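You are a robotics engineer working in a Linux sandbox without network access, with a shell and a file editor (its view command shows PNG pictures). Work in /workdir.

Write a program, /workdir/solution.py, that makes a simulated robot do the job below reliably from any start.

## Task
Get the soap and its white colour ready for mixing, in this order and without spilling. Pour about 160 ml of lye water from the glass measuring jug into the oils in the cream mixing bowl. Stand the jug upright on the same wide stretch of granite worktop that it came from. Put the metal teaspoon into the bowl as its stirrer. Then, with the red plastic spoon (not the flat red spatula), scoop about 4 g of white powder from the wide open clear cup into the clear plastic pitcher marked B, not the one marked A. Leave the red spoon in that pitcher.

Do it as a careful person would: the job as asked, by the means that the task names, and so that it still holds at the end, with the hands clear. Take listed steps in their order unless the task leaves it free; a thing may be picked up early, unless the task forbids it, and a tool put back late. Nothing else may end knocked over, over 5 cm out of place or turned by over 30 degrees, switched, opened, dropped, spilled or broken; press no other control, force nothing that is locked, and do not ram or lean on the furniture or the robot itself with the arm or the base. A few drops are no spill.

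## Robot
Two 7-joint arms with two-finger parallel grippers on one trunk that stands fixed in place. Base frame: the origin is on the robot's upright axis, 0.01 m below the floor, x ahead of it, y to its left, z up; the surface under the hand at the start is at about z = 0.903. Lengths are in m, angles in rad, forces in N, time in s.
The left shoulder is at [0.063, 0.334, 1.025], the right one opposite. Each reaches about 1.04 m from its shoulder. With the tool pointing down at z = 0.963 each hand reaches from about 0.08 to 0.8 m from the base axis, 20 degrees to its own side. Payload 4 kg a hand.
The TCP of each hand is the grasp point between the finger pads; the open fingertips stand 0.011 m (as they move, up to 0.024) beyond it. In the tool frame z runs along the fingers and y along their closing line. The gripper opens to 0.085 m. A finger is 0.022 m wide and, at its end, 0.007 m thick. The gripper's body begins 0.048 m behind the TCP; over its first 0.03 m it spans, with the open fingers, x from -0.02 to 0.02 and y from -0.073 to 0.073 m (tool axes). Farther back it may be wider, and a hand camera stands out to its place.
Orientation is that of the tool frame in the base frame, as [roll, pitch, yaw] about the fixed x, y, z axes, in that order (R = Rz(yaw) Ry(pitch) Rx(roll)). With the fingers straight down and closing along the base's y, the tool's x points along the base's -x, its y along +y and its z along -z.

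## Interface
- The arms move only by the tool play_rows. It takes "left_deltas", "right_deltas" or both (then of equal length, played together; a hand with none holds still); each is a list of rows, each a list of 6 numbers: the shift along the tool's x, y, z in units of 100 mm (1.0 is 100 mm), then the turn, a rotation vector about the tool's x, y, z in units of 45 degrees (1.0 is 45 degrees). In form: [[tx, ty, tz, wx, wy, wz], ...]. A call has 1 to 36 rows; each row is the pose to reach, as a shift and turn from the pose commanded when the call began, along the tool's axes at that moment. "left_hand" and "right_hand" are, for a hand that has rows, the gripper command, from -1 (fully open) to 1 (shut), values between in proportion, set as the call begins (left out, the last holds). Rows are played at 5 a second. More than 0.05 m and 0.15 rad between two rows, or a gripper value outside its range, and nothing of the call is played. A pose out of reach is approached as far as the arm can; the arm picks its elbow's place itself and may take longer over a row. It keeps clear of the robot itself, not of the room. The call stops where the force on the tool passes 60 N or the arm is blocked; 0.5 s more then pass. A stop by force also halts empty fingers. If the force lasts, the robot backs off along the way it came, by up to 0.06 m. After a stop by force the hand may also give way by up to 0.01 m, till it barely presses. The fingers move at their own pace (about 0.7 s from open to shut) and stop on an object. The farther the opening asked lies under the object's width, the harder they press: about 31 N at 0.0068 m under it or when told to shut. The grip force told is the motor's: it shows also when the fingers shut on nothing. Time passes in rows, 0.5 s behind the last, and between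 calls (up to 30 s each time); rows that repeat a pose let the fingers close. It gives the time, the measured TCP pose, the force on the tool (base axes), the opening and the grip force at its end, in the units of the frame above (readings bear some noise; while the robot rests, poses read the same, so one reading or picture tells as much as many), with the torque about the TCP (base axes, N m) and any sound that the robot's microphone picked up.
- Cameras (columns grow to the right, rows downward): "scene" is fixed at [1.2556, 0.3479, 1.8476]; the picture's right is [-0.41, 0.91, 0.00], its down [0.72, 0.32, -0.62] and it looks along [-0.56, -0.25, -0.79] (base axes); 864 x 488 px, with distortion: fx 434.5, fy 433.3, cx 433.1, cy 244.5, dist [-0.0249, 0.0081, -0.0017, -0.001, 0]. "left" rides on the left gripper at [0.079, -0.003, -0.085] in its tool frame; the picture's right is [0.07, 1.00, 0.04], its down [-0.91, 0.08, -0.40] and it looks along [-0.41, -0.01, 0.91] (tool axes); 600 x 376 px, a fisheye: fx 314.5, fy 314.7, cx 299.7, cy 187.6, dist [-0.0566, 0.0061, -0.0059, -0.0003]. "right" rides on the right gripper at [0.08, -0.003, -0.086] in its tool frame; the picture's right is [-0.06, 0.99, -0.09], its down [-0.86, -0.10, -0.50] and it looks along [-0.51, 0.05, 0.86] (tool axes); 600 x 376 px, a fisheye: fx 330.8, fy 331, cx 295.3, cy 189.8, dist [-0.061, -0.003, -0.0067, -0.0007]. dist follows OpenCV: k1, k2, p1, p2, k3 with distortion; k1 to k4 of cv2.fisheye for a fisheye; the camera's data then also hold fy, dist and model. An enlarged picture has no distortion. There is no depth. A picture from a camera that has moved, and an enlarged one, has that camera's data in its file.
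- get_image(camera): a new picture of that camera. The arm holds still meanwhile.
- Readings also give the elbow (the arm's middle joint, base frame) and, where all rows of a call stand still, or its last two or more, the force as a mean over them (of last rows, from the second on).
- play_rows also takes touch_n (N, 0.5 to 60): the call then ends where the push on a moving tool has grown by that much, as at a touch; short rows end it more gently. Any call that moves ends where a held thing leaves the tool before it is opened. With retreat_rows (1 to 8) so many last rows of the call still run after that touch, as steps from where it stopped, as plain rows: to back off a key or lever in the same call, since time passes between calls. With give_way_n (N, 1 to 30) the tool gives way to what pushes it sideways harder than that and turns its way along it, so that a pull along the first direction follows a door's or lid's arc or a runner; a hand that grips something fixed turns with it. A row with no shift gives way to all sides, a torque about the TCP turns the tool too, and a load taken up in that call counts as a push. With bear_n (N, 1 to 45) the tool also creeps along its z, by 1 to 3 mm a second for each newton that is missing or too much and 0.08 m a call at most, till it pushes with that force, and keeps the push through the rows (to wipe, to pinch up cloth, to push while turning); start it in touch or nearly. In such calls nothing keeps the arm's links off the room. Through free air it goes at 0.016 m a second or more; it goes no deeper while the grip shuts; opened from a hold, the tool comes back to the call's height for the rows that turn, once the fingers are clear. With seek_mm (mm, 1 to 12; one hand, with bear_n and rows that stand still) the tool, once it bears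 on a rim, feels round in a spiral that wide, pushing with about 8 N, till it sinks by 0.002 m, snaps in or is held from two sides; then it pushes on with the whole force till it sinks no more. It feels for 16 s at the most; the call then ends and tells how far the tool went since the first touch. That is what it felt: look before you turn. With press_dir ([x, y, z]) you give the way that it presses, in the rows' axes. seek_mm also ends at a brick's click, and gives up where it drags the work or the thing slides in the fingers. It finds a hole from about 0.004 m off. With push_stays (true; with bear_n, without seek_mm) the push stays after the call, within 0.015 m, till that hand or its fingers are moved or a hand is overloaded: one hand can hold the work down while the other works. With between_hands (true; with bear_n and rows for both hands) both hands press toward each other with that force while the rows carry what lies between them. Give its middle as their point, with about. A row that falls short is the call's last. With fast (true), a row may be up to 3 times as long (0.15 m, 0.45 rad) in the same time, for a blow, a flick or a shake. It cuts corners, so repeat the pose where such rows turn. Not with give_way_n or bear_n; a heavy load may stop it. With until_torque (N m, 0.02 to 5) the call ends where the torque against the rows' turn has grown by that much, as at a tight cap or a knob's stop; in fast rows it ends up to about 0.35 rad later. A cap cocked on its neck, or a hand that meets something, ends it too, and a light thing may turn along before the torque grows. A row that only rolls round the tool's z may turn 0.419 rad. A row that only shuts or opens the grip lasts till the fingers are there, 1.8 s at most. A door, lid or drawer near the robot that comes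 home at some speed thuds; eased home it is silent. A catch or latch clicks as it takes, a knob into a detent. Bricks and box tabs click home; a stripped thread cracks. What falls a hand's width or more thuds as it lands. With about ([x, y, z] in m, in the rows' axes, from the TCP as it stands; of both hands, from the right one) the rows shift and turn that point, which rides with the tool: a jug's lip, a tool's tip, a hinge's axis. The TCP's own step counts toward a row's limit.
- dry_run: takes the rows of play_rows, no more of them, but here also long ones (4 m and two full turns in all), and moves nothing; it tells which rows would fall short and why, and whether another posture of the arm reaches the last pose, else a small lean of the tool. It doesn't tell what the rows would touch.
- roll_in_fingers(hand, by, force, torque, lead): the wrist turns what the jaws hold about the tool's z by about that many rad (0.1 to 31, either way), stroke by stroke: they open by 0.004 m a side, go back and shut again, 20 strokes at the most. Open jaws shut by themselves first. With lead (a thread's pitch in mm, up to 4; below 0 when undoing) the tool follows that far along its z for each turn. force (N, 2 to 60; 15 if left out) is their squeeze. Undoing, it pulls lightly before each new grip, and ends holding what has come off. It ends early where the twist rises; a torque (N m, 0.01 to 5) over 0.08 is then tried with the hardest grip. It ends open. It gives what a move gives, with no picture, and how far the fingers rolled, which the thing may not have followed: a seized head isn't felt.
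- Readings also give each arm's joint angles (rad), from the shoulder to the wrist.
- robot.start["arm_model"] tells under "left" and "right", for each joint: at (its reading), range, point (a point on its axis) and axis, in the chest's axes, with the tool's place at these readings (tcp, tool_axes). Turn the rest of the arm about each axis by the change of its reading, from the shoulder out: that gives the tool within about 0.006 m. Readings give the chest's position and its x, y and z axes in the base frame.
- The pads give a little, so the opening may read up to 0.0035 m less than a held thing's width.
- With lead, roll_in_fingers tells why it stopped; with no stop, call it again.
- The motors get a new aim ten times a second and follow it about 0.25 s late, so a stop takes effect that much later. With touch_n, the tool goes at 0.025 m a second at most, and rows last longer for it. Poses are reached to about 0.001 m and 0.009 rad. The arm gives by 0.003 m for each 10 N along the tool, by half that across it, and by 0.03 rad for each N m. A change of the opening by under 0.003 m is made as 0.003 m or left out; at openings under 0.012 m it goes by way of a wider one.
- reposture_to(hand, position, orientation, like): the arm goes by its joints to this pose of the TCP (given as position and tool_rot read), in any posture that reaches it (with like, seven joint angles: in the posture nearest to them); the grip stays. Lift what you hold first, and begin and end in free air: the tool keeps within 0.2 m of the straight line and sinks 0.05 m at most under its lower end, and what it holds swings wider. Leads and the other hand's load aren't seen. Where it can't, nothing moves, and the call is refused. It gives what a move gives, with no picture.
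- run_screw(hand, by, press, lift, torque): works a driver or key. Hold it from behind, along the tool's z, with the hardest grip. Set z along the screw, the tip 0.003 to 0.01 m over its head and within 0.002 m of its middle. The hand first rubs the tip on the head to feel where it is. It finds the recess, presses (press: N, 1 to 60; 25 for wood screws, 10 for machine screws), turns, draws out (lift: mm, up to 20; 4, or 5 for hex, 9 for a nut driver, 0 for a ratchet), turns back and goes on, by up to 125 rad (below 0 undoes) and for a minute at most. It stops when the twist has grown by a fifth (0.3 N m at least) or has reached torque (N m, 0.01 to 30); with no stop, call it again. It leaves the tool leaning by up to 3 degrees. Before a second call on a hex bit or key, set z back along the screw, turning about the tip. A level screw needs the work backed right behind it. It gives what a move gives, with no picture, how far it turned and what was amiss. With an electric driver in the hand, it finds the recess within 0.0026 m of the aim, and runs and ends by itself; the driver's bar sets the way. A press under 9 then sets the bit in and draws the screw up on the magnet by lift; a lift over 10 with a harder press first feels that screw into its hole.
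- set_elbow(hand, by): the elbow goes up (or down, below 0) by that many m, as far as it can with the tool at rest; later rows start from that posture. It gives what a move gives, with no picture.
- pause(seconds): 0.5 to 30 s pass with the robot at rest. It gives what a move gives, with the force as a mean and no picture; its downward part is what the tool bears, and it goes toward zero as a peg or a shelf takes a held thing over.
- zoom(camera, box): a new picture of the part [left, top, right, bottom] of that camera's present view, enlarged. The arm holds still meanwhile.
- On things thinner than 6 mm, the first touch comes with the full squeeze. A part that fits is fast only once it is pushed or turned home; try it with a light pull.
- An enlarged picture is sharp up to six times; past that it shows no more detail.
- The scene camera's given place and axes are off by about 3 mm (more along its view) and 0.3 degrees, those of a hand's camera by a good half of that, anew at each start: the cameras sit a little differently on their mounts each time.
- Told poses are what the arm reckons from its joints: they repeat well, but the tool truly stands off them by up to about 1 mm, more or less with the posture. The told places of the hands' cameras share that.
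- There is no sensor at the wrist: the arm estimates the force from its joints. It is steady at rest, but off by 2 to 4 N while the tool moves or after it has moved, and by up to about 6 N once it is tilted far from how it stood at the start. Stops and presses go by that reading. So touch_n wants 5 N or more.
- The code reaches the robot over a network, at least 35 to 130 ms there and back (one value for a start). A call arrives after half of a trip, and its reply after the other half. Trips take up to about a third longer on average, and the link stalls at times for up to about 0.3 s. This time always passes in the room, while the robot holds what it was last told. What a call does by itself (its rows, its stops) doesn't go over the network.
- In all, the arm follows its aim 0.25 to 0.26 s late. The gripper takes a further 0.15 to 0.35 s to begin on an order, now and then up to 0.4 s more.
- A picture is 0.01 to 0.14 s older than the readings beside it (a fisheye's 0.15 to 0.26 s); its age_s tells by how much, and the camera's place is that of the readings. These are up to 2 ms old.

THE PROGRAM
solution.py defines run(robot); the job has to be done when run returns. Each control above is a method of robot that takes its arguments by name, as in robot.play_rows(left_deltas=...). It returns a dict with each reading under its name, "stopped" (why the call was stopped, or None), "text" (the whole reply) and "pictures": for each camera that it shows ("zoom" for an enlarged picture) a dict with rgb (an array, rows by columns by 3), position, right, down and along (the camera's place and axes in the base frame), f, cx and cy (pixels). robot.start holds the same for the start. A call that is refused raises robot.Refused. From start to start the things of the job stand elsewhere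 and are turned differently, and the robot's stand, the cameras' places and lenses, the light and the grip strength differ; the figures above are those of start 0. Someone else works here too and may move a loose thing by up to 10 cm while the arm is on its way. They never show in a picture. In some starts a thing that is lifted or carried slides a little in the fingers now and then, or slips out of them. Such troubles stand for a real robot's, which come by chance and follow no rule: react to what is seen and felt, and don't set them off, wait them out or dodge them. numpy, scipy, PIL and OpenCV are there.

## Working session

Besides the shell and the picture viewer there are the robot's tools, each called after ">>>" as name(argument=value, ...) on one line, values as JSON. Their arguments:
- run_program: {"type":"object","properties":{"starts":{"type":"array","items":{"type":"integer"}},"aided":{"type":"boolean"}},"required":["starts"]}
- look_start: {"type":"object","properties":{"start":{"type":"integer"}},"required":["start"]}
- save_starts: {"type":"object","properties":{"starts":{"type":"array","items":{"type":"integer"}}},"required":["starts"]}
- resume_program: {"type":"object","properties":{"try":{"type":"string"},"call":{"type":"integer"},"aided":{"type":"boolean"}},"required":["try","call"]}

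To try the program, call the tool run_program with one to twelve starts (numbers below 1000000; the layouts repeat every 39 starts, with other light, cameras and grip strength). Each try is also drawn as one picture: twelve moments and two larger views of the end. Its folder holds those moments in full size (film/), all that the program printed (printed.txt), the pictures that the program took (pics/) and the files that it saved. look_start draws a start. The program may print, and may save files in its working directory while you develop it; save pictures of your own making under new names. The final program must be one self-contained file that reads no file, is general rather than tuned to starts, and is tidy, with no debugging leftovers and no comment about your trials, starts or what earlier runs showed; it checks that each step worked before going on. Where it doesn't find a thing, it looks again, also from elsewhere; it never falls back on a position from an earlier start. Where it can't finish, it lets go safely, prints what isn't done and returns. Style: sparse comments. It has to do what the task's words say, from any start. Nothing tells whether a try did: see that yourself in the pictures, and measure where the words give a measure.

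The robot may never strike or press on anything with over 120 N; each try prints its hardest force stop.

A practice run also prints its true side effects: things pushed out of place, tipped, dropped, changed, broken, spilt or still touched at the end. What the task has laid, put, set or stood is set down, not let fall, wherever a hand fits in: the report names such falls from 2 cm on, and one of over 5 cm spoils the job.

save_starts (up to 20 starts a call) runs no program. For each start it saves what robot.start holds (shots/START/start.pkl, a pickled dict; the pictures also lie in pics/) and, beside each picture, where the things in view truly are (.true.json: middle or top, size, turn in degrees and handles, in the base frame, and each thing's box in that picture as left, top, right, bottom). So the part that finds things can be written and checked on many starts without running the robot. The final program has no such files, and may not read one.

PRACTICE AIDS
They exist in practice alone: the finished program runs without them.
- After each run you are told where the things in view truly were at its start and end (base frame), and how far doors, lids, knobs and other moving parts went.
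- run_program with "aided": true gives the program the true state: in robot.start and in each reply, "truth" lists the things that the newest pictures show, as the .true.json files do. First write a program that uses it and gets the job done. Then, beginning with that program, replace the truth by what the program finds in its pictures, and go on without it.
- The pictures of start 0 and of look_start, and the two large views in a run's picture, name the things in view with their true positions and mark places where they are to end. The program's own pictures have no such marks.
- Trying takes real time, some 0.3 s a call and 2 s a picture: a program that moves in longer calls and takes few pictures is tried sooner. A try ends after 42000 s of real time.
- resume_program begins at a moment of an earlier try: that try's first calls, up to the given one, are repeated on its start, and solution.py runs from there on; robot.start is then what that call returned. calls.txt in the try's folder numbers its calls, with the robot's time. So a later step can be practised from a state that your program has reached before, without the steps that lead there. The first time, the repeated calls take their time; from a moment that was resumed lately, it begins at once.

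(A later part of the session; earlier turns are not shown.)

View /workdir/v/m0.png

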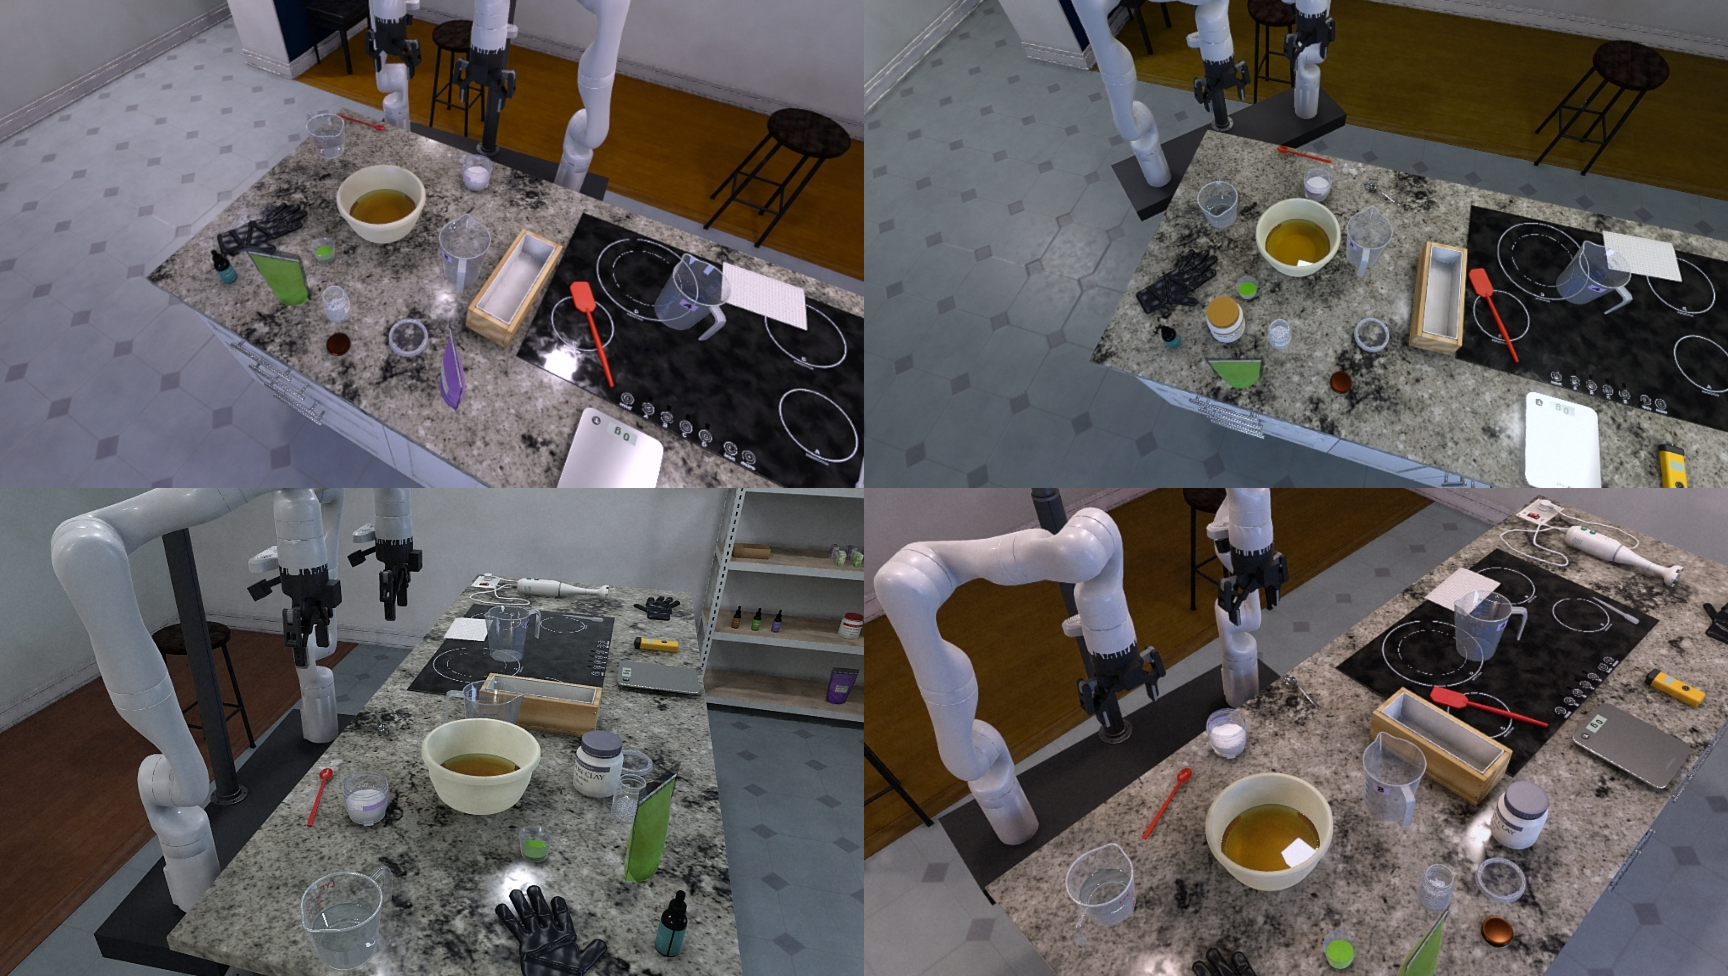

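View /workdir/v/m1.png

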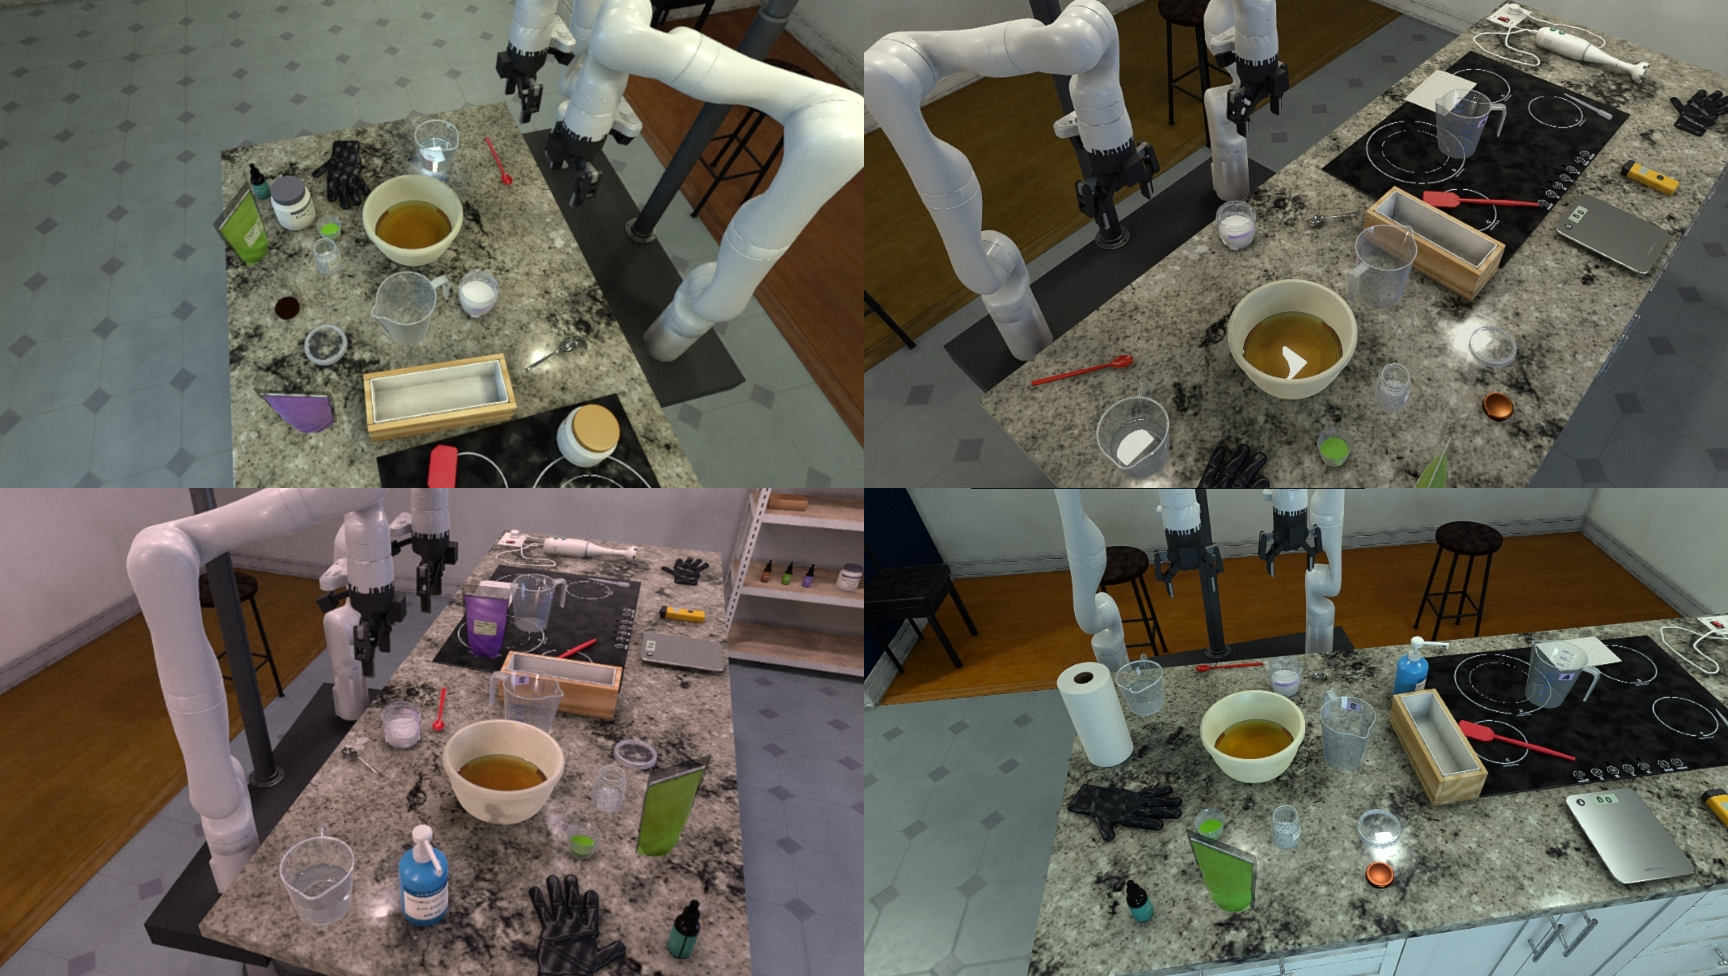

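```bash
cd /workdir; grep -ho '{"name": "granite[^}]*}' shots/*/pics/*.true.json | head -20; python3 -c "
import pickle,numpy as np
np.set_printoptions(precision=2,suppress=True)
for s in range(20):
    d=pickle.load(open(f'shots/{s}/start.pkl','rb'))
    p=d['pictures']
    print(s,p['scene']['position'],p['scene']['along'],p['scene']['f'],p['scene']['rgb'].shape[:2],p['left']['f'],p['left']['model'],p['left']['rgb'].shape[:2],np.array(d['left_position']),np.array(d['right_position']),d['chest position'][2], d['left_tool_rot'][2])
"
```

```text
{"name": "granite worktop", "top": [0.671, -0.114, 0.905], "size": [0.855, 0.82], "yaw": 180.0}
{"name": "granite worktop", "top": [0.671, -0.114, 0.905], "size": [0.855, 0.82], "yaw": 180.0}
{"name": "granite worktop", "top": [0.671, -0.114, 0.905], "size": [0.855, 0.82], "yaw": 180.0}
{"name": "granite worktop", "top": [0.589, -0.089, 0.905], "size": [0.842, 0.807], "yaw": 175.0}
{"name": "granite worktop", "top": [0.589, -0.089, 0.905], "size": [0.842, 0.807], "yaw": 175.0}
{"name": "granite worktop", "top": [0.589, -0.089, 0.905], "size": [0.842, 0.807], "yaw": 175.0}
{"name": "granite worktop", "top": [0.618, -0.172, 0.892], "size": [0.842, 0.807], "yaw": 176.0}
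{"name": "granite worktop", "top": [0.618, -0.172, 0.892], "size": [0.842, 0.807], "yaw": 176.0}
{"name": "granite worktop", "top": [0.618, -0.172, 0.892], "size": [0.842, 0.807], "yaw": 176.0}
{"name": "granite worktop", "top": [0.661, 0.003, 0.897], "size": [0.841, 0.806], "yaw": -174.0}
{"name": "granite worktop", "top": [0.661, 0.003, 0.897], "size": [0.841, 0.806], "yaw": -174.0}
{"name": "granite worktop", "top": [0.661, 0.003, 0.897], "size": [0.841, 0.806], "yaw": -174.0}
0 [1.26 0.35 1.85] [-0.56 -0.25 -0.79] 434.5 (488, 864) 314.5 fisheye (376, 600) [0.37 0.08 1.23] [ 0.33 -0.17  1.23] 1.0248 3.14
1 [ 1.2  -0.47  2.03] [-0.41  0.25 -0.88] 431.2 (488, 864) 335.0 fisheye (376, 600) [0.36 0.12 1.25] [ 0.35 -0.13  1.23] 1.0246 3.141
2 [ 0.73 -1.15  1.66] [-0.18  0.84 -0.51] 638.2 (488, 864) 314.3 fisheye (376, 600) [0.36 0.09 1.22] [ 0.31 -0.22  1.25] 1.0247 -3.14
3 [ 1.14 -0.42  2.02] [-0.5   0.44 -0.75] 669.9 (488, 864) 288.9 fisheye (376, 600) [0.32 0.19 1.26] [ 0.36 -0.11  1.23] 1.0249 -3.142
4 [0.76 0.66 1.93] [-0.14 -0.54 -0.83] 501.2 (488, 864) 330.1 fisheye (376, 600) [0.35 0.13 1.22] [ 0.36 -0.09  1.22] 1.0247 -3.141
5 [ 1.05 -0.6   1.97] [-0.43  0.52 -0.74] 656.7 (488, 864) 330.9 fisheye (376, 600) [0.35 0.15 1.22] [ 0.33 -0.17  1.22] 1.0246 3.14
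6 [ 0.67 -1.08  1.78] [-0.18  0.79 -0.59] 619.4 (488, 864) 300.6 fisheye (376, 600) [0.37 0.09 1.24] [ 0.33 -0.18  1.24] 1.0247 3.142
7 [ 1.45 -0.14  1.83] [-0.68  0.19 -0.71] 525.1 (488, 864) 314.6 fisheye (376, 600) [0.34 0.16 1.23] [ 0.37 -0.08  1.23] 1.0247 3.14
8 [ 0.66 -0.93  1.83] [-0.11  0.74 -0.67] 531.6 (488, 864) 304.9 fisheye (376, 600) [0.34 0.17 1.24] [ 0.36 -0.12  1.24] 1.0248 -3.141
9 [0.89 0.57 2.02] [-0.28 -0.3  -0.91] 451.2 (488, 864) 324.6 fisheye (376, 600) [0.31 0.22 1.25] [ 0.36 -0.1   1.26] 1.0248 3.14
10 [ 0.73 -0.77  2.02] [-0.12  0.57 -0.82] 580.0 (488, 864) 322.0 fisheye (376, 600) [0.36 0.12 1.24] [ 0.35 -0.14  1.24] 1.0249 -3.136
11 [ 0.55 -1.02  1.78] [-0.06  0.78 -0.63] 552.1 (488, 864) 328.0 fisheye (376, 600) [0.34 0.16 1.23] [ 0.33 -0.19  1.23] 1.0247 3.142
12 [0.73 0.9  1.73] [-0.17 -0.71 -0.69] 553.0 (488, 864) 328.5 fisheye (376, 600) [0.35 0.13 1.21] [ 0.36 -0.11  1.21] 1.0249 -3.14
13 [0.95 0.85 1.76] [-0.33 -0.63 -0.7 ] 475.4 (488, 864) 316.9 fisheye (376, 600) [0.34 0.17 1.25] [ 0.37 -0.09  1.25] 1.0248 3.14
14 [0.9  0.55 1.98] [-0.34 -0.35 -0.88] 437.5 (488, 864) 305.5 fisheye (376, 600) [0.34 0.16 1.22] [ 0.36 -0.12  1.22] 1.0247 3.141
15 [1.02 0.47 1.9 ] [-0.42 -0.35 -0.84] 402.8 (488, 864) 307.5 fisheye (376, 600) [0.37 0.07 1.22] [ 0.33 -0.17  1.22] 1.0248 -3.141
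16 [ 1.37 -0.96  1.92] [-0.58  0.62 -0.53] 669.9 (488, 864) 326.5 fisheye (376, 600) [0.33 0.17 1.24] [ 0.36 -0.12  1.26] 1.0247 -3.14
17 [0.78 0.88 2.27] [-0.09 -0.55 -0.83] 663.3 (488, 864) 320.9 fisheye (376, 600) [0.34 0.16 1.23] [ 0.36 -0.12  1.23] 1.0247 3.14
18 [ 1.09 -0.93  2.06] [-0.38  0.64 -0.66] 650.2 (488, 864) 306.7 fisheye (376, 600) [0.33 0.18 1.22] [ 0.36 -0.11  1.22] 1.0249 3.14
19 [1.04 0.47 2.08] [-0.34 -0.22 -0.91] 464.5 (488, 864) 302.5 fisheye (376, 600) [0.32 0.19 1.24] [ 0.36 -0.11  1.24] 1.0249 3.142
```

>>> save_starts(starts=[20,21,22,23,24,25,26,27,28,29,30,31,32,33,34,35,36,37,38])

```text
shots/20: start.pkl, pics/000_scene.true.json, pics/000_right.true.json, pics/000_left.true.json
shots/21: start.pkl, pics/000_scene.true.json, pics/000_right.true.json, pics/000_left.true.json
shots/22: start.pkl, pics/000_scene.true.json, pics/000_right.true.json, pics/000_left.true.json
shots/23: start.pkl, pics/000_scene.true.json, pics/000_right.true.json, pics/000_left.true.json
shots/24: start.pkl, pics/000_scene.true.json, pics/000_right.true.json, pics/000_left.true.json
shots/25: start.pkl, pics/000_scene.true.json, pics/000_right.true.json, pics/000_left.true.json
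shots/26: start.pkl, pics/000_scene.true.json, pics/000_right.true.json, pics/000_left.true.json
shots/27: start.pkl, pics/000_scene.true.json, pics/000_right.true.json, pics/000_left.true.json
shots/28: start.pkl, pics/000_scene.true.json, pics/000_right.true.json, pics/000_left.true.json
shots/29: start.pkl, pics/000_scene.true.json, pics/000_right.true.json, pics/000_left.true.json
shots/30: start.pkl, pics/000_scene.true.json, pics/000_right.true.json, pics/000_left.true.json
shots/31: start.pkl, pics/000_scene.true.json, pics/000_right.true.json, pics/000_left.true.json
shots/32: start.pkl, pics/000_scene.true.json, pics/000_right.true.json, pics/000_left.true.json
shots/33: start.pkl, pics/000_scene.true.json, pics/000_right.true.json, pics/000_left.true.json
shots/34: start.pkl, pics/000_scene.true.json, pics/000_right.true.json, pics/000_left.true.json
shots/35: start.pkl, pics/000_scene.true.json, pics/000_right.true.json, pics/000_left.true.json
shots/36: start.pkl, pics/000_scene.true.json, pics/000_right.true.json, pics/000_left.true.json
shots/37: start.pkl, pics/000_scene.true.json, pics/000_right.true.json, pics/000_left.true.json
shots/38: start.pkl, pics/000_scene.true.json, pics/000_right.true.json, pics/000_left.true.json
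```

```bash
cd /workdir; mkdir -p dev; cat > dev/common.py <<'E'
import json,glob,sys,pickle,os
import numpy as np, cv2
np.set_printoptions(precision=4,suppress=True,linewidth=160)
def load_start(s):
    d=pickle.load(open(f'/workdir/shots/{s}/start.pkl','rb'))
    T={}
    for c in ['scene','left','right']:
        for t in json.load(open(f'/workdir/shots/{s}/pics/000_{c}.true.json'))['things']:
            T.setdefault(t['name'],t)
    return d,T
def project(p,X):
    X=np.asarray(X,float)
    R=np.array([p['right'],p['down'],p['along']])
    c=(X-np.array(p['position']))@R.T
    f=p['f'];fy=p.get('fy',f);k=p.get('dist')
    if p.get('model')=='fisheye':
        r=np.hypot(c[...,0],c[...,1])+1e-12
        th=np.arctan2(r,c[...,2]);t2=th*th
        td=th*(1+t2*(k[0]+t2*(k[1]+t2*(k[2]+t2*k[3]))))
        td=np.where(th>1.35,10,td)
        x=c[...,0]/r*td;y=c[...,1]/r*td
    else:
        z=np.maximum(c[...,2],1e-4)
        x=c[...,0]/z;y=c[...,1]/z
        if k is not None:
            r2=np.minimum(x*x+y*y,3)
            s=1+r2*(k[0]+r2*(k[1]+r2*k[4]))
            x,y=x*s+2*k[2]*x*y+k[3]*(r2+2*x*x),y*s+k[2]*(r2+2*y*y)+2*k[3]*x*y
    return np.stack([f*x+p['cx'],fy*y+p['cy']],-1)
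def ortho(p,z,x0,x1,y0,y1,res):
    xs=np.arange(x1,x0,-res);ys=np.arange(y1,y0,-res)
    X,Y=np.meshgrid(xs,ys,indexing='ij')
    uv=project(p,np.stack([X,Y,np.full_like(X,z)],-1)).astype(np.float32)
    return cv2.remap(p['rgb'],uv[...,0],uv[...,1],cv2.INTER_LINEAR)
def save(n,im): cv2.imwrite('/workdir/v/'+n+'.png',im[...,::-1] if im.ndim==3 else im)
def tile(ims,n):
    ims=list(ims)
    while len(ims)%n: ims.append(np.zeros_like(ims[0]))
    return np.vstack([np.hstack(ims[i:i+n]) for i in range(0,len(ims),n)])
E
cd dev; python3 -c "
from common import *
ims=[]
for s in range(39):
    d,T=load_start(s)
    z=T['mixing bowl']['foot_top_z'][0]
    im=ortho(d['pictures']['scene'],z,0.05,0.95,-0.65,0.6,0.0033)
    cv2.putText(im,str(s),(5,25),0,0.8,(255,255,0),2)
    ims.append(im)
save('o0',tile(ims[8:24],4));save('o1',tile(ims[24:],4))
"
```

```text
(no output)
```

View /workdir/v/o0.png

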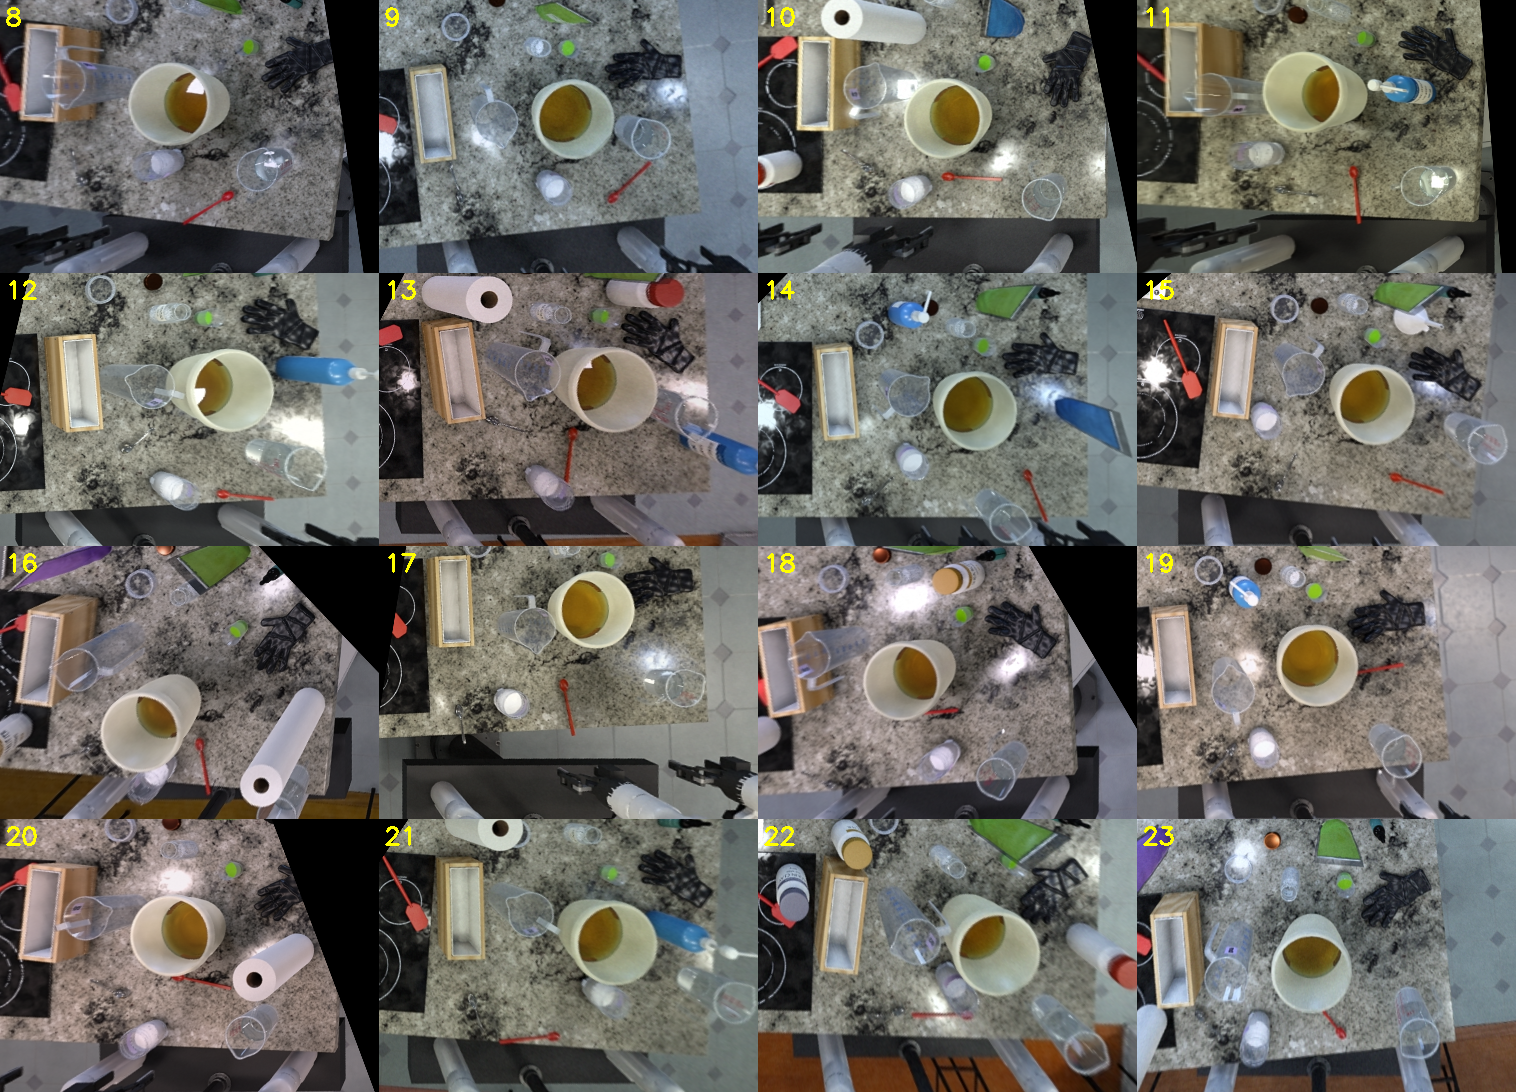

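View /workdir/v/o1.png

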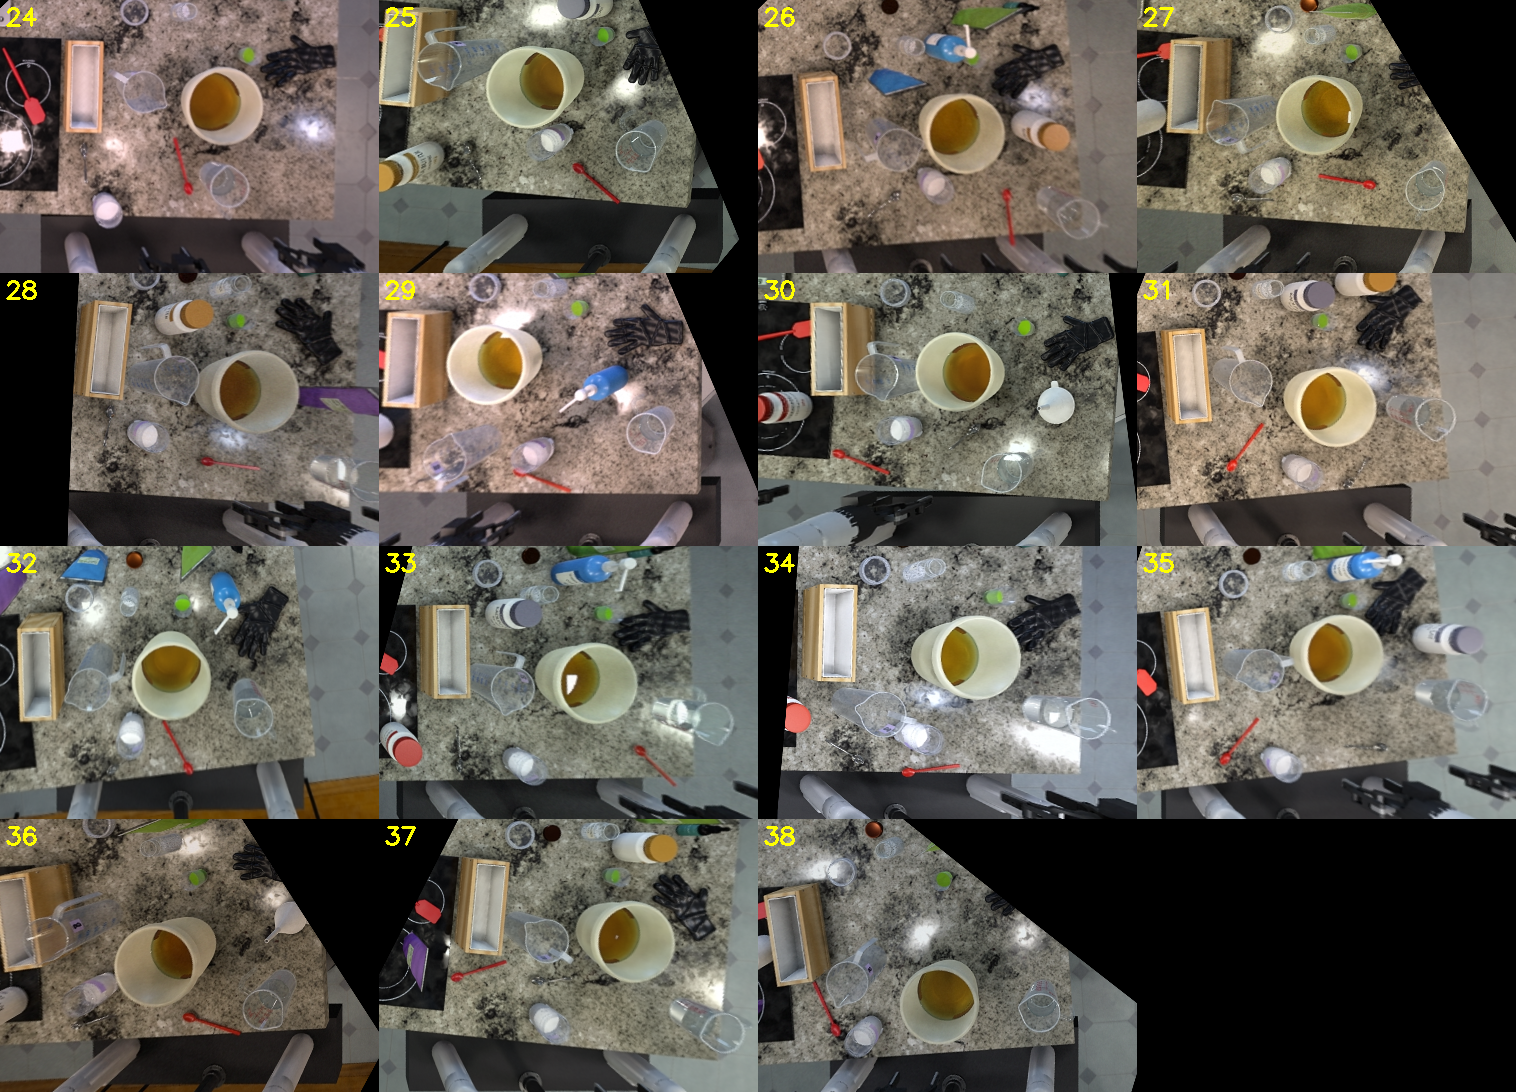

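```bash
cd /workdir; cat > solution.py <<'E'
import numpy as np, time, os, sys, pickle
from scipy.spatial.transform import Rotation as Rot, Slerp
def project(p,X):
    c=(np.asarray(X,float)-np.array(p['position']))@np.array([p['right'],p['down'],p['along']]).T
    k=p.get('dist')
    if p.get('model')=='fisheye':
        r=np.hypot(c[0],c[1]);th=np.arctan2(r,c[2]);td=th*(1+k[0]*th**2+k[1]*th**4)
        return np.array([p['f']*c[0]/r*td+p['cx'],p['f']*c[1]/r*td+p['cy']])
    return np.array([p['f']*c[0]/c[2]+p['cx'],p['f']*c[1]/c[2]+p['cy']])
def run(robot):
    print(os.getcwd(),os.listdir('.'),os.path.exists('/workdir/dev/common.py'),os.cpu_count())
    st=[robot.start]
    print(robot.start['truth'])
    T={t['name']:t for t in robot.start['truth']}
    def pose(h): return np.array(st[0][h+'_position']),Rot.from_euler('xyz',st[0][h+'_tool_rot'])
    def move(h,p,R):
        p0,R0=pose(h)
        d=R0.inv().apply(p-p0);w=(R0.inv()*R).as_rotvec()
        n=int(max(np.linalg.norm(d)/0.045,np.linalg.norm(w)/0.14))+1
        rows=[list(np.r_[d*10,w/(np.pi/4)]*(i+1)/n) for i in range(n)]
        t=time.time()
        st[0]=robot.play_rows(**{h+'_deltas':rows})
        print('move',n,time.time()-t,st[0]['stopped'],list(st[0]['pictures']),pose(h)[0]-p)
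    def zoom(c,pic,X,half):
        u=project(pic,X);t=time.time()
        r=robot.zoom(camera=c,box=[int(u[0]-half),int(u[1]-half),int(u[0]+half),int(u[1]+half)])
        z=r['pictures']['zoom'];print('zoom',time.time()-t,r.get('time'),z['rgb'].shape,z['f'],z['cx'],z['cy'])
        return r
    sc=robot.start['pictures']['scene']
    for n in ['glass measuring jug','mixing bowl','plastic pitcher','clear powder cup']:
        r=zoom('scene',sc,T[n]['centre'],50)
    print(r['text'],list(r))
    def look(h,cam,X):
        pc=robot.start['pictures'][h]
        Rs=Rot.from_euler('xyz',robot.start[h+'_tool_rot']).as_matrix()
        off=Rs.T@(pc['position']-np.array(robot.start[h+'_position']))
        Rc=Rs.T@np.array([pc['right'],pc['down'],pc['along']]).T
        a=np.array(X)-cam;a/=np.linalg.norm(a)
        r=np.cross([0,0,1],a) if a[2]>-0.99 else np.array([0,1.,0]);r/=np.linalg.norm(r)
        R=np.array([r,np.cross(a,r),a]).T@Rc.T
        R=Rot.from_matrix(R)
        move(h,cam-R.apply(off),R)
        t=time.time()
        p=robot.get_image(camera=h)['pictures'][h];print('img',time.time()-t)
        return p
    c=np.array(T['teaspoon']['centre'])
    p=look('left',c+[-0.08,0,0.32],c);zoom('left',p,c,75)
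    print(st[0]['text'])
    c=np.array(T['clear powder cup']['centre']);zoom('left',p,c,60)
    c=np.array(T['plastic pitcher']['centre'])
    p=look('left',c+[-0.12,0,0.32],c);zoom('left',p,c,110)
    c=np.array(T['glass measuring jug']['centre'])
    p=look('right',c+[-0.01,0,0.3],c);zoom('right',p,c,110)
    c2=np.array(T['plastic spoon']['centre'])
    p=look('right',c2+[0.01,0,0.33],c2);zoom('right',p,c2,110)
    p=look('right',c+[-0.19,0.08,0.25],c);zoom('right',p,c,110)
    print(robot.dry_run(right_deltas=[[0,0,1,0,0,0],[-9,0,0,0,0,0]]))
E
```

```text
(no output)
```

>>> run_program(starts=[0], aided=true)

```text
start 0: the program crashed; ended at 2 s after 8 calls; force stops 0; side effects: none; picture: runs/003_start0/film.png
truly, at the start (base frame, m): glass measuring jug middle [0.349, -0.442, 0.955], turned 67.0 degrees; mixing bowl middle [0.566, -0.107, 0.963], turned 175.0 degrees; teaspoon middle [0.468, 0.085, 0.91], turned -15.0 degrees; plastic spoon middle [0.189, -0.403, 0.906], turned 87.0 degrees; clear powder cup middle [0.301, 0.07, 0.941], turned -117.0 degrees; plastic pitcher middle [0.639, 0.156, 0.971], turned -163.0 degrees
truly, at the end (base frame, m): glass measuring jug middle [0.349, -0.442, 0.955], turned 67.0 degrees; mixing bowl middle [0.566, -0.107, 0.963], turned 175.0 degrees; granite worktop top [0.596, -0.14, 0.903], turned 175.0 degrees; teaspoon middle [0.468, 0.085, 0.91], turned -15.0 degrees; plastic spoon middle [0.189, -0.403, 0.906], turned 87.0 degrees; clear powder cup middle [0.301, 0.07, 0.941], turned -117.0 degrees; plastic pitcher middle [0.639, 0.156, 0.971], turned -163.0 degrees; wooden soap mould middle [0.643, 0.297, 0.947], turned 171.0 degrees
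aw': 87.0, 'tilt': 2, 'foot_top_z': [0.898, 0.913]}, {'name': 'clear powder cup', 'centre': [0.301, 0.07, 0.941], 'size': [0.085, 0.084, 0.077], 'yaw': -117.0, 'tilt': 0, 'foot_top_z': [0.903, 0.98]}, {'name': 'plastic pitcher', 'centre': [0.639, 0.156, 0.971], 'size': [0.179, 0.12, 0.138], 'yaw': -163.0, 'tilt': 0, 'foot_top_z': [0.903, 1.04], 'handles': [[0.721, 0.181, 0.996]]}]
zoom 0.9762821197509766 None (486, 864, 3) 2096.3 954.9 774.0
zoom 0.6763565540313721 None (486, 864, 3) 2105.0 669.8 410.8
zoom 0.5533351898193359 None (486, 864, 3) 2103.3 286.6 172.2
zoom 0.5819911956787109 None (486, 864, 3) 2101.6 213.9 585.5
4.84 times; it has an f, cx and cy of its own ['stopped', 'text', '4.84 times; it has an f, cx and cy of its own', 'truth', 'pictures']
move 3 1.0228407382965088 None [] [-0.00034434  0.00049237  0.00059439]
img 0.8980236053466797
zoom 0.5665602684020996 None (600, 600, 3) 1201.2 302.5 302.2
time: 1.6
left_position: [0.4521, 0.0867, 1.1334]
left_tool_rot: [3.115, -0.174, 3.075]
left_ft_force: [1.8, 0.4, 0.5]
left_moment: [-0.2, 0.22, 0.02]
left_opening: 0.0851
left_gripper_force: 0.0
left_joint angles: [0.513, 0.501, -0.007, 0.929, -0.051, 1.88, 2.679]
left_elbow: [0.2389, 0.2351, 1.3941]
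right_position: [0.3344, -0.173, 1.2337]
right_tool_rot: [-3.142, 0.003, 3.14]
right_ft_force: [-0.7, -0.4, -0.1]
right_moment: [0.11, -0.21, -0.14]
right_opening: 0.0851
right_gripper_force: 0.0
right_joint angles: [0.506, 0.04, -0.012, 1.215, 0.002, 1.885, 2.623]
right_elbow: [0.0771, -0.327, 1.445]
left joints allow a turn about the tool's z of: [0.524, -6.109]
chest position: [-0.0001, -0.0, 1.0248]
chest axes: [[1.0, 0.0, 0.0001], [0.0, 1.0, 0.0], [-0.0001, 0.0, 1.0]]
Traceback (most recent call last):
  File "solution.py", line 49, in run
    c=np.array(T['clear powder cup']['centre']);zoom('left',p,c,60)
                                                ~~~~^^^^^^^^^^^^^^^
  File "solution.py", line 26, in zoom
    r=robot.zoom(camera=c,box=[int(u[0]-half),int(u[1]-half),int(u[0]+half),int(u[1]+half)])
Refused: -38 is not a number from 0 to 376
```

```bash
cd /workdir; ls -R runs/003_start0 | head -50; head -c 400 runs/003_start0/printed.txt; cat runs/003_start0/calls.txt | cut -c1-200
python3 - <<'E'
import re
s=open('solution.py').read()
s=s.replace("box=[int(u[0]-half),int(u[1]-half),int(u[0]+half),int(u[1]+half)])","box=[max(0,int(u[0]-half)),max(0,int(u[1]-half)),min(pic['rgb'].shape[1],int(u[0]+half)),min(pic['rgb'].shape[0],int(u[1]+half))])")
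s=s.replace("    print(robot.start['truth'])\n","").replace("    print(st[0]['text'])\n","")
open('solution.py','w').write(s)
E
```

```text
runs/003_start0:
calls.txt
film
film.png
pics
printed.txt
solution.py

runs/003_start0/film:
00_0s.png
01_0s.png
02_0s.png
03_0s.png
04_0s.png
05_0s.png
06_2s.png
07_2s.png
08_2s.png
09_2s.png
10_2s.png
11_2s.png

runs/003_start0/pics:
000_left.json
000_left.png
000_right.json
000_right.png
000_scene.json
000_scene.png
001_zoom.json
001_zoom.png
002_zoom.json
002_zoom.png
003_zoom.json
003_zoom.png
004_zoom.json
004_zoom.png
006_left.json
006_left.png
007_zoom.json
007_zoom.png
/workdir/runs/003_start0 ['.link', 'solution.py', 'printed.txt', 'pics'] True 2
[{'name': 'glass measuring jug', 'centre': [0.349, -0.442, 0.955], 'size': [0.169, 0.118, 0.104], 'yaw': 67.0, 'tilt': 0, 'foot_top_z': [0.903, 1.007], 'handles': [[0.32, -0.51, 0.964]]}, {'name': 'mixing bowl', 'centre': [0.566, -0.107, 0.963], 'size': [0.235, 0.235, 0.121], 'yaw': 175.0, 'tilt': 0, 'foot_top_z': [0.91 0.1 s zoom
2 0.2 s zoom
3 0.3 s zoom
4 0.4 s zoom
5 1.6 s play_rows
6 1.6 s get_image
7 1.7 s zoom
```

>>> run_program(starts=[0], aided=true)

```text
start 0: the program ran to its end; ended at 10 s after 21 calls; force stops 0; side effects: none; picture: runs/004_start0/film.png
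truly, at the start (base frame, m): glass measuring jug middle [0.349, -0.442, 0.955], turned 67.0 degrees; mixing bowl middle [0.566, -0.107, 0.963], turned 175.0 degrees; teaspoon middle [0.468, 0.085, 0.91], turned -15.0 degrees; plastic spoon middle [0.189, -0.403, 0.906], turned 87.0 degrees; clear powder cup middle [0.301, 0.07, 0.941], turned -117.0 degrees; plastic pitcher middle [0.639, 0.156, 0.971], turned -163.0 degrees
truly, at the end (base frame, m): glass measuring jug middle [0.349, -0.442, 0.955], turned 67.0 degrees; mixing bowl middle [0.566, -0.107, 0.963], turned 175.0 degrees; granite worktop top [0.596, -0.14, 0.903], turned 175.0 degrees; teaspoon middle [0.468, 0.085, 0.91], turned -15.0 degrees; plastic spoon middle [0.189, -0.403, 0.906], turned 87.0 degrees; clear powder cup middle [0.301, 0.07, 0.941], turned -117.0 degrees; plastic pitcher middle [0.639, 0.156, 0.971], turned -163.0 degrees; wooden soap mould middle [0.643, 0.297, 0.947], turned 171.0 degrees; clear cup lid middle [0.859, 0.111, 0.909], turned 178.0 degrees
 (600, 600, 3) 1201.2 302.5 302.2
zoom 0.7208681106567383 None (600, 600, 3) 1314.1 386.1 1004.9
move 4 0.8770580291748047 None [] [-0.06666365 -0.03260763 -0.03135164]
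img 0.7584881782531738
zoom 0.7754464149475098 None (600, 600, 3) 679.3 207.1 81.4
move 7 2.1061012744903564 None [] [-0.00565281  0.03874824  0.01163529]
img 1.0069918632507324
zoom 0.7319779396057129 None (600, 600, 3) 778.5 429.6 335.4
move 4 0.9316637516021729 None [] [ 0.00013037 -0.00025176  0.00066509]
img 0.7661480903625488
zoom 0.637732744216919 None (600, 600, 3) 821.4 300.8 299.2
move 6 1.4421954154968262 None [] [-7.37111513e-04  8.33476444e-05 -1.73011291e-05]
img 0.7044219970703125
zoom 0.6925954818725586 None (600, 600, 3) 820.4 297.8 296.1
{'stopped': None, 'text': 'right hand would fall short: row 2 (row 2: joint 7 at its end (1 is at the shoulder); short by 0.462 m and 0.0 rad; no clear posture reaches the last pose from here)', 'right hand would fall short': 'row 2 (row 2: joint 7 at its end (1 is at the shoulder); short by 0.462 m and 0.0 rad; no clear posture reaches the last pose from here)', 'truth': [{'name': 'glass measuring jug', 'centre': [0.349, -0.442, 0.955], 'size': [0.169, 0.118, 0.104], 'yaw': 67.0, 'tilt': 0, 'foot_top_z': [0.903, 1.007], 'handles': [[0.32, -0.51, 0.964]]}, {'name': 'mixing bowl', 'centre': [0.566, -0.107, 0.963], 'size': [0.235, 0.235, 0.121], 'yaw': 175.0, 'tilt': 0, 'foot_top_z': [0.903, 1.023]}, {'name': 'granite worktop', 'top': [0.596, -0.14, 0.903], 'size': [0.839, 0.805], 'yaw': 175.0}, {'name': 'teaspoon', 'centre': [0.468, 0.085, 0.91], 'size': [0.137, 0.028, 0.014], 'yaw': -15.0, 'tilt': 0, 'foot_top_z': [0.903, 0.916], 'handles': [[0.449, 0.089, 0.909]]}, {'name': 'plastic spoon', 'centre': [0.189, -0.403, 0.906], 'size': [0.193, 0.027, 0.01], 'yaw': 87.0, 'tilt': 2, 'foot_top_z': [0.898, 0.913]}, {'name': 'clear powder cup', 'centre': [0.301, 0.07, 0.941], 'size': [0.085, 0.084, 0.077], 'yaw': -117.0, 'tilt':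 0, 'foot_top_z': [0.903, 0.98]}, {'name': 'plastic pitcher', 'centre': [0.639, 0.156, 0.971], 'size': [0.179, 0.12, 0.138], 'yaw': -163.0, 'tilt': 0, 'foot_top_z': [0.903, 1.04], 'handles': [[0.721, 0.181, 0.996]]}, {'name': 'wooden soap mould', 'centre': [0.643, 0.297, 0.947], 'size': [0.283, 0.11, 0.088], 'yaw': 171.0, 'tilt': 0, 'foot_top_z': [0.903, 0.991]}, {'name': 'clear cup lid', 'centre': [0.859, 0.111, 0.909], 'size': [0.093, 0.093, 0.013], 'yaw': 178.0, 'tilt': 0, 'foot_top_z': [0.903, 0.916]}], 'pictures': {}}
```

```bash
cd /workdir/dev; ls ../runs/004_start0/pics/*zoom.png | tr '\n' ' '; python3 -c "
from common import *
fs=sorted(glob.glob('../runs/004_start0/pics/*zoom.png'))
ims=[cv2.imread(f)[...,::-1] for f in fs]
save('a',tile([i[:,189:675] for i in ims[:4]],2)); save('b',tile(ims[4:],3))
"
```

```text
../runs/004_start0/pics/001_zoom.png ../runs/004_start0/pics/002_zoom.png ../runs/004_start0/pics/003_zoom.png ../runs/004_start0/pics/004_zoom.png ../runs/004_start0/pics/007_zoom.png ../runs/004_start0/pics/008_zoom.png ../runs/004_start0/pics/011_zoom.png ../runs/004_start0/pics/015_zoom.png ../runs/004_start0/pics/018_zoom.png ../runs/004_start0/pics/021_zoom.png 
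```

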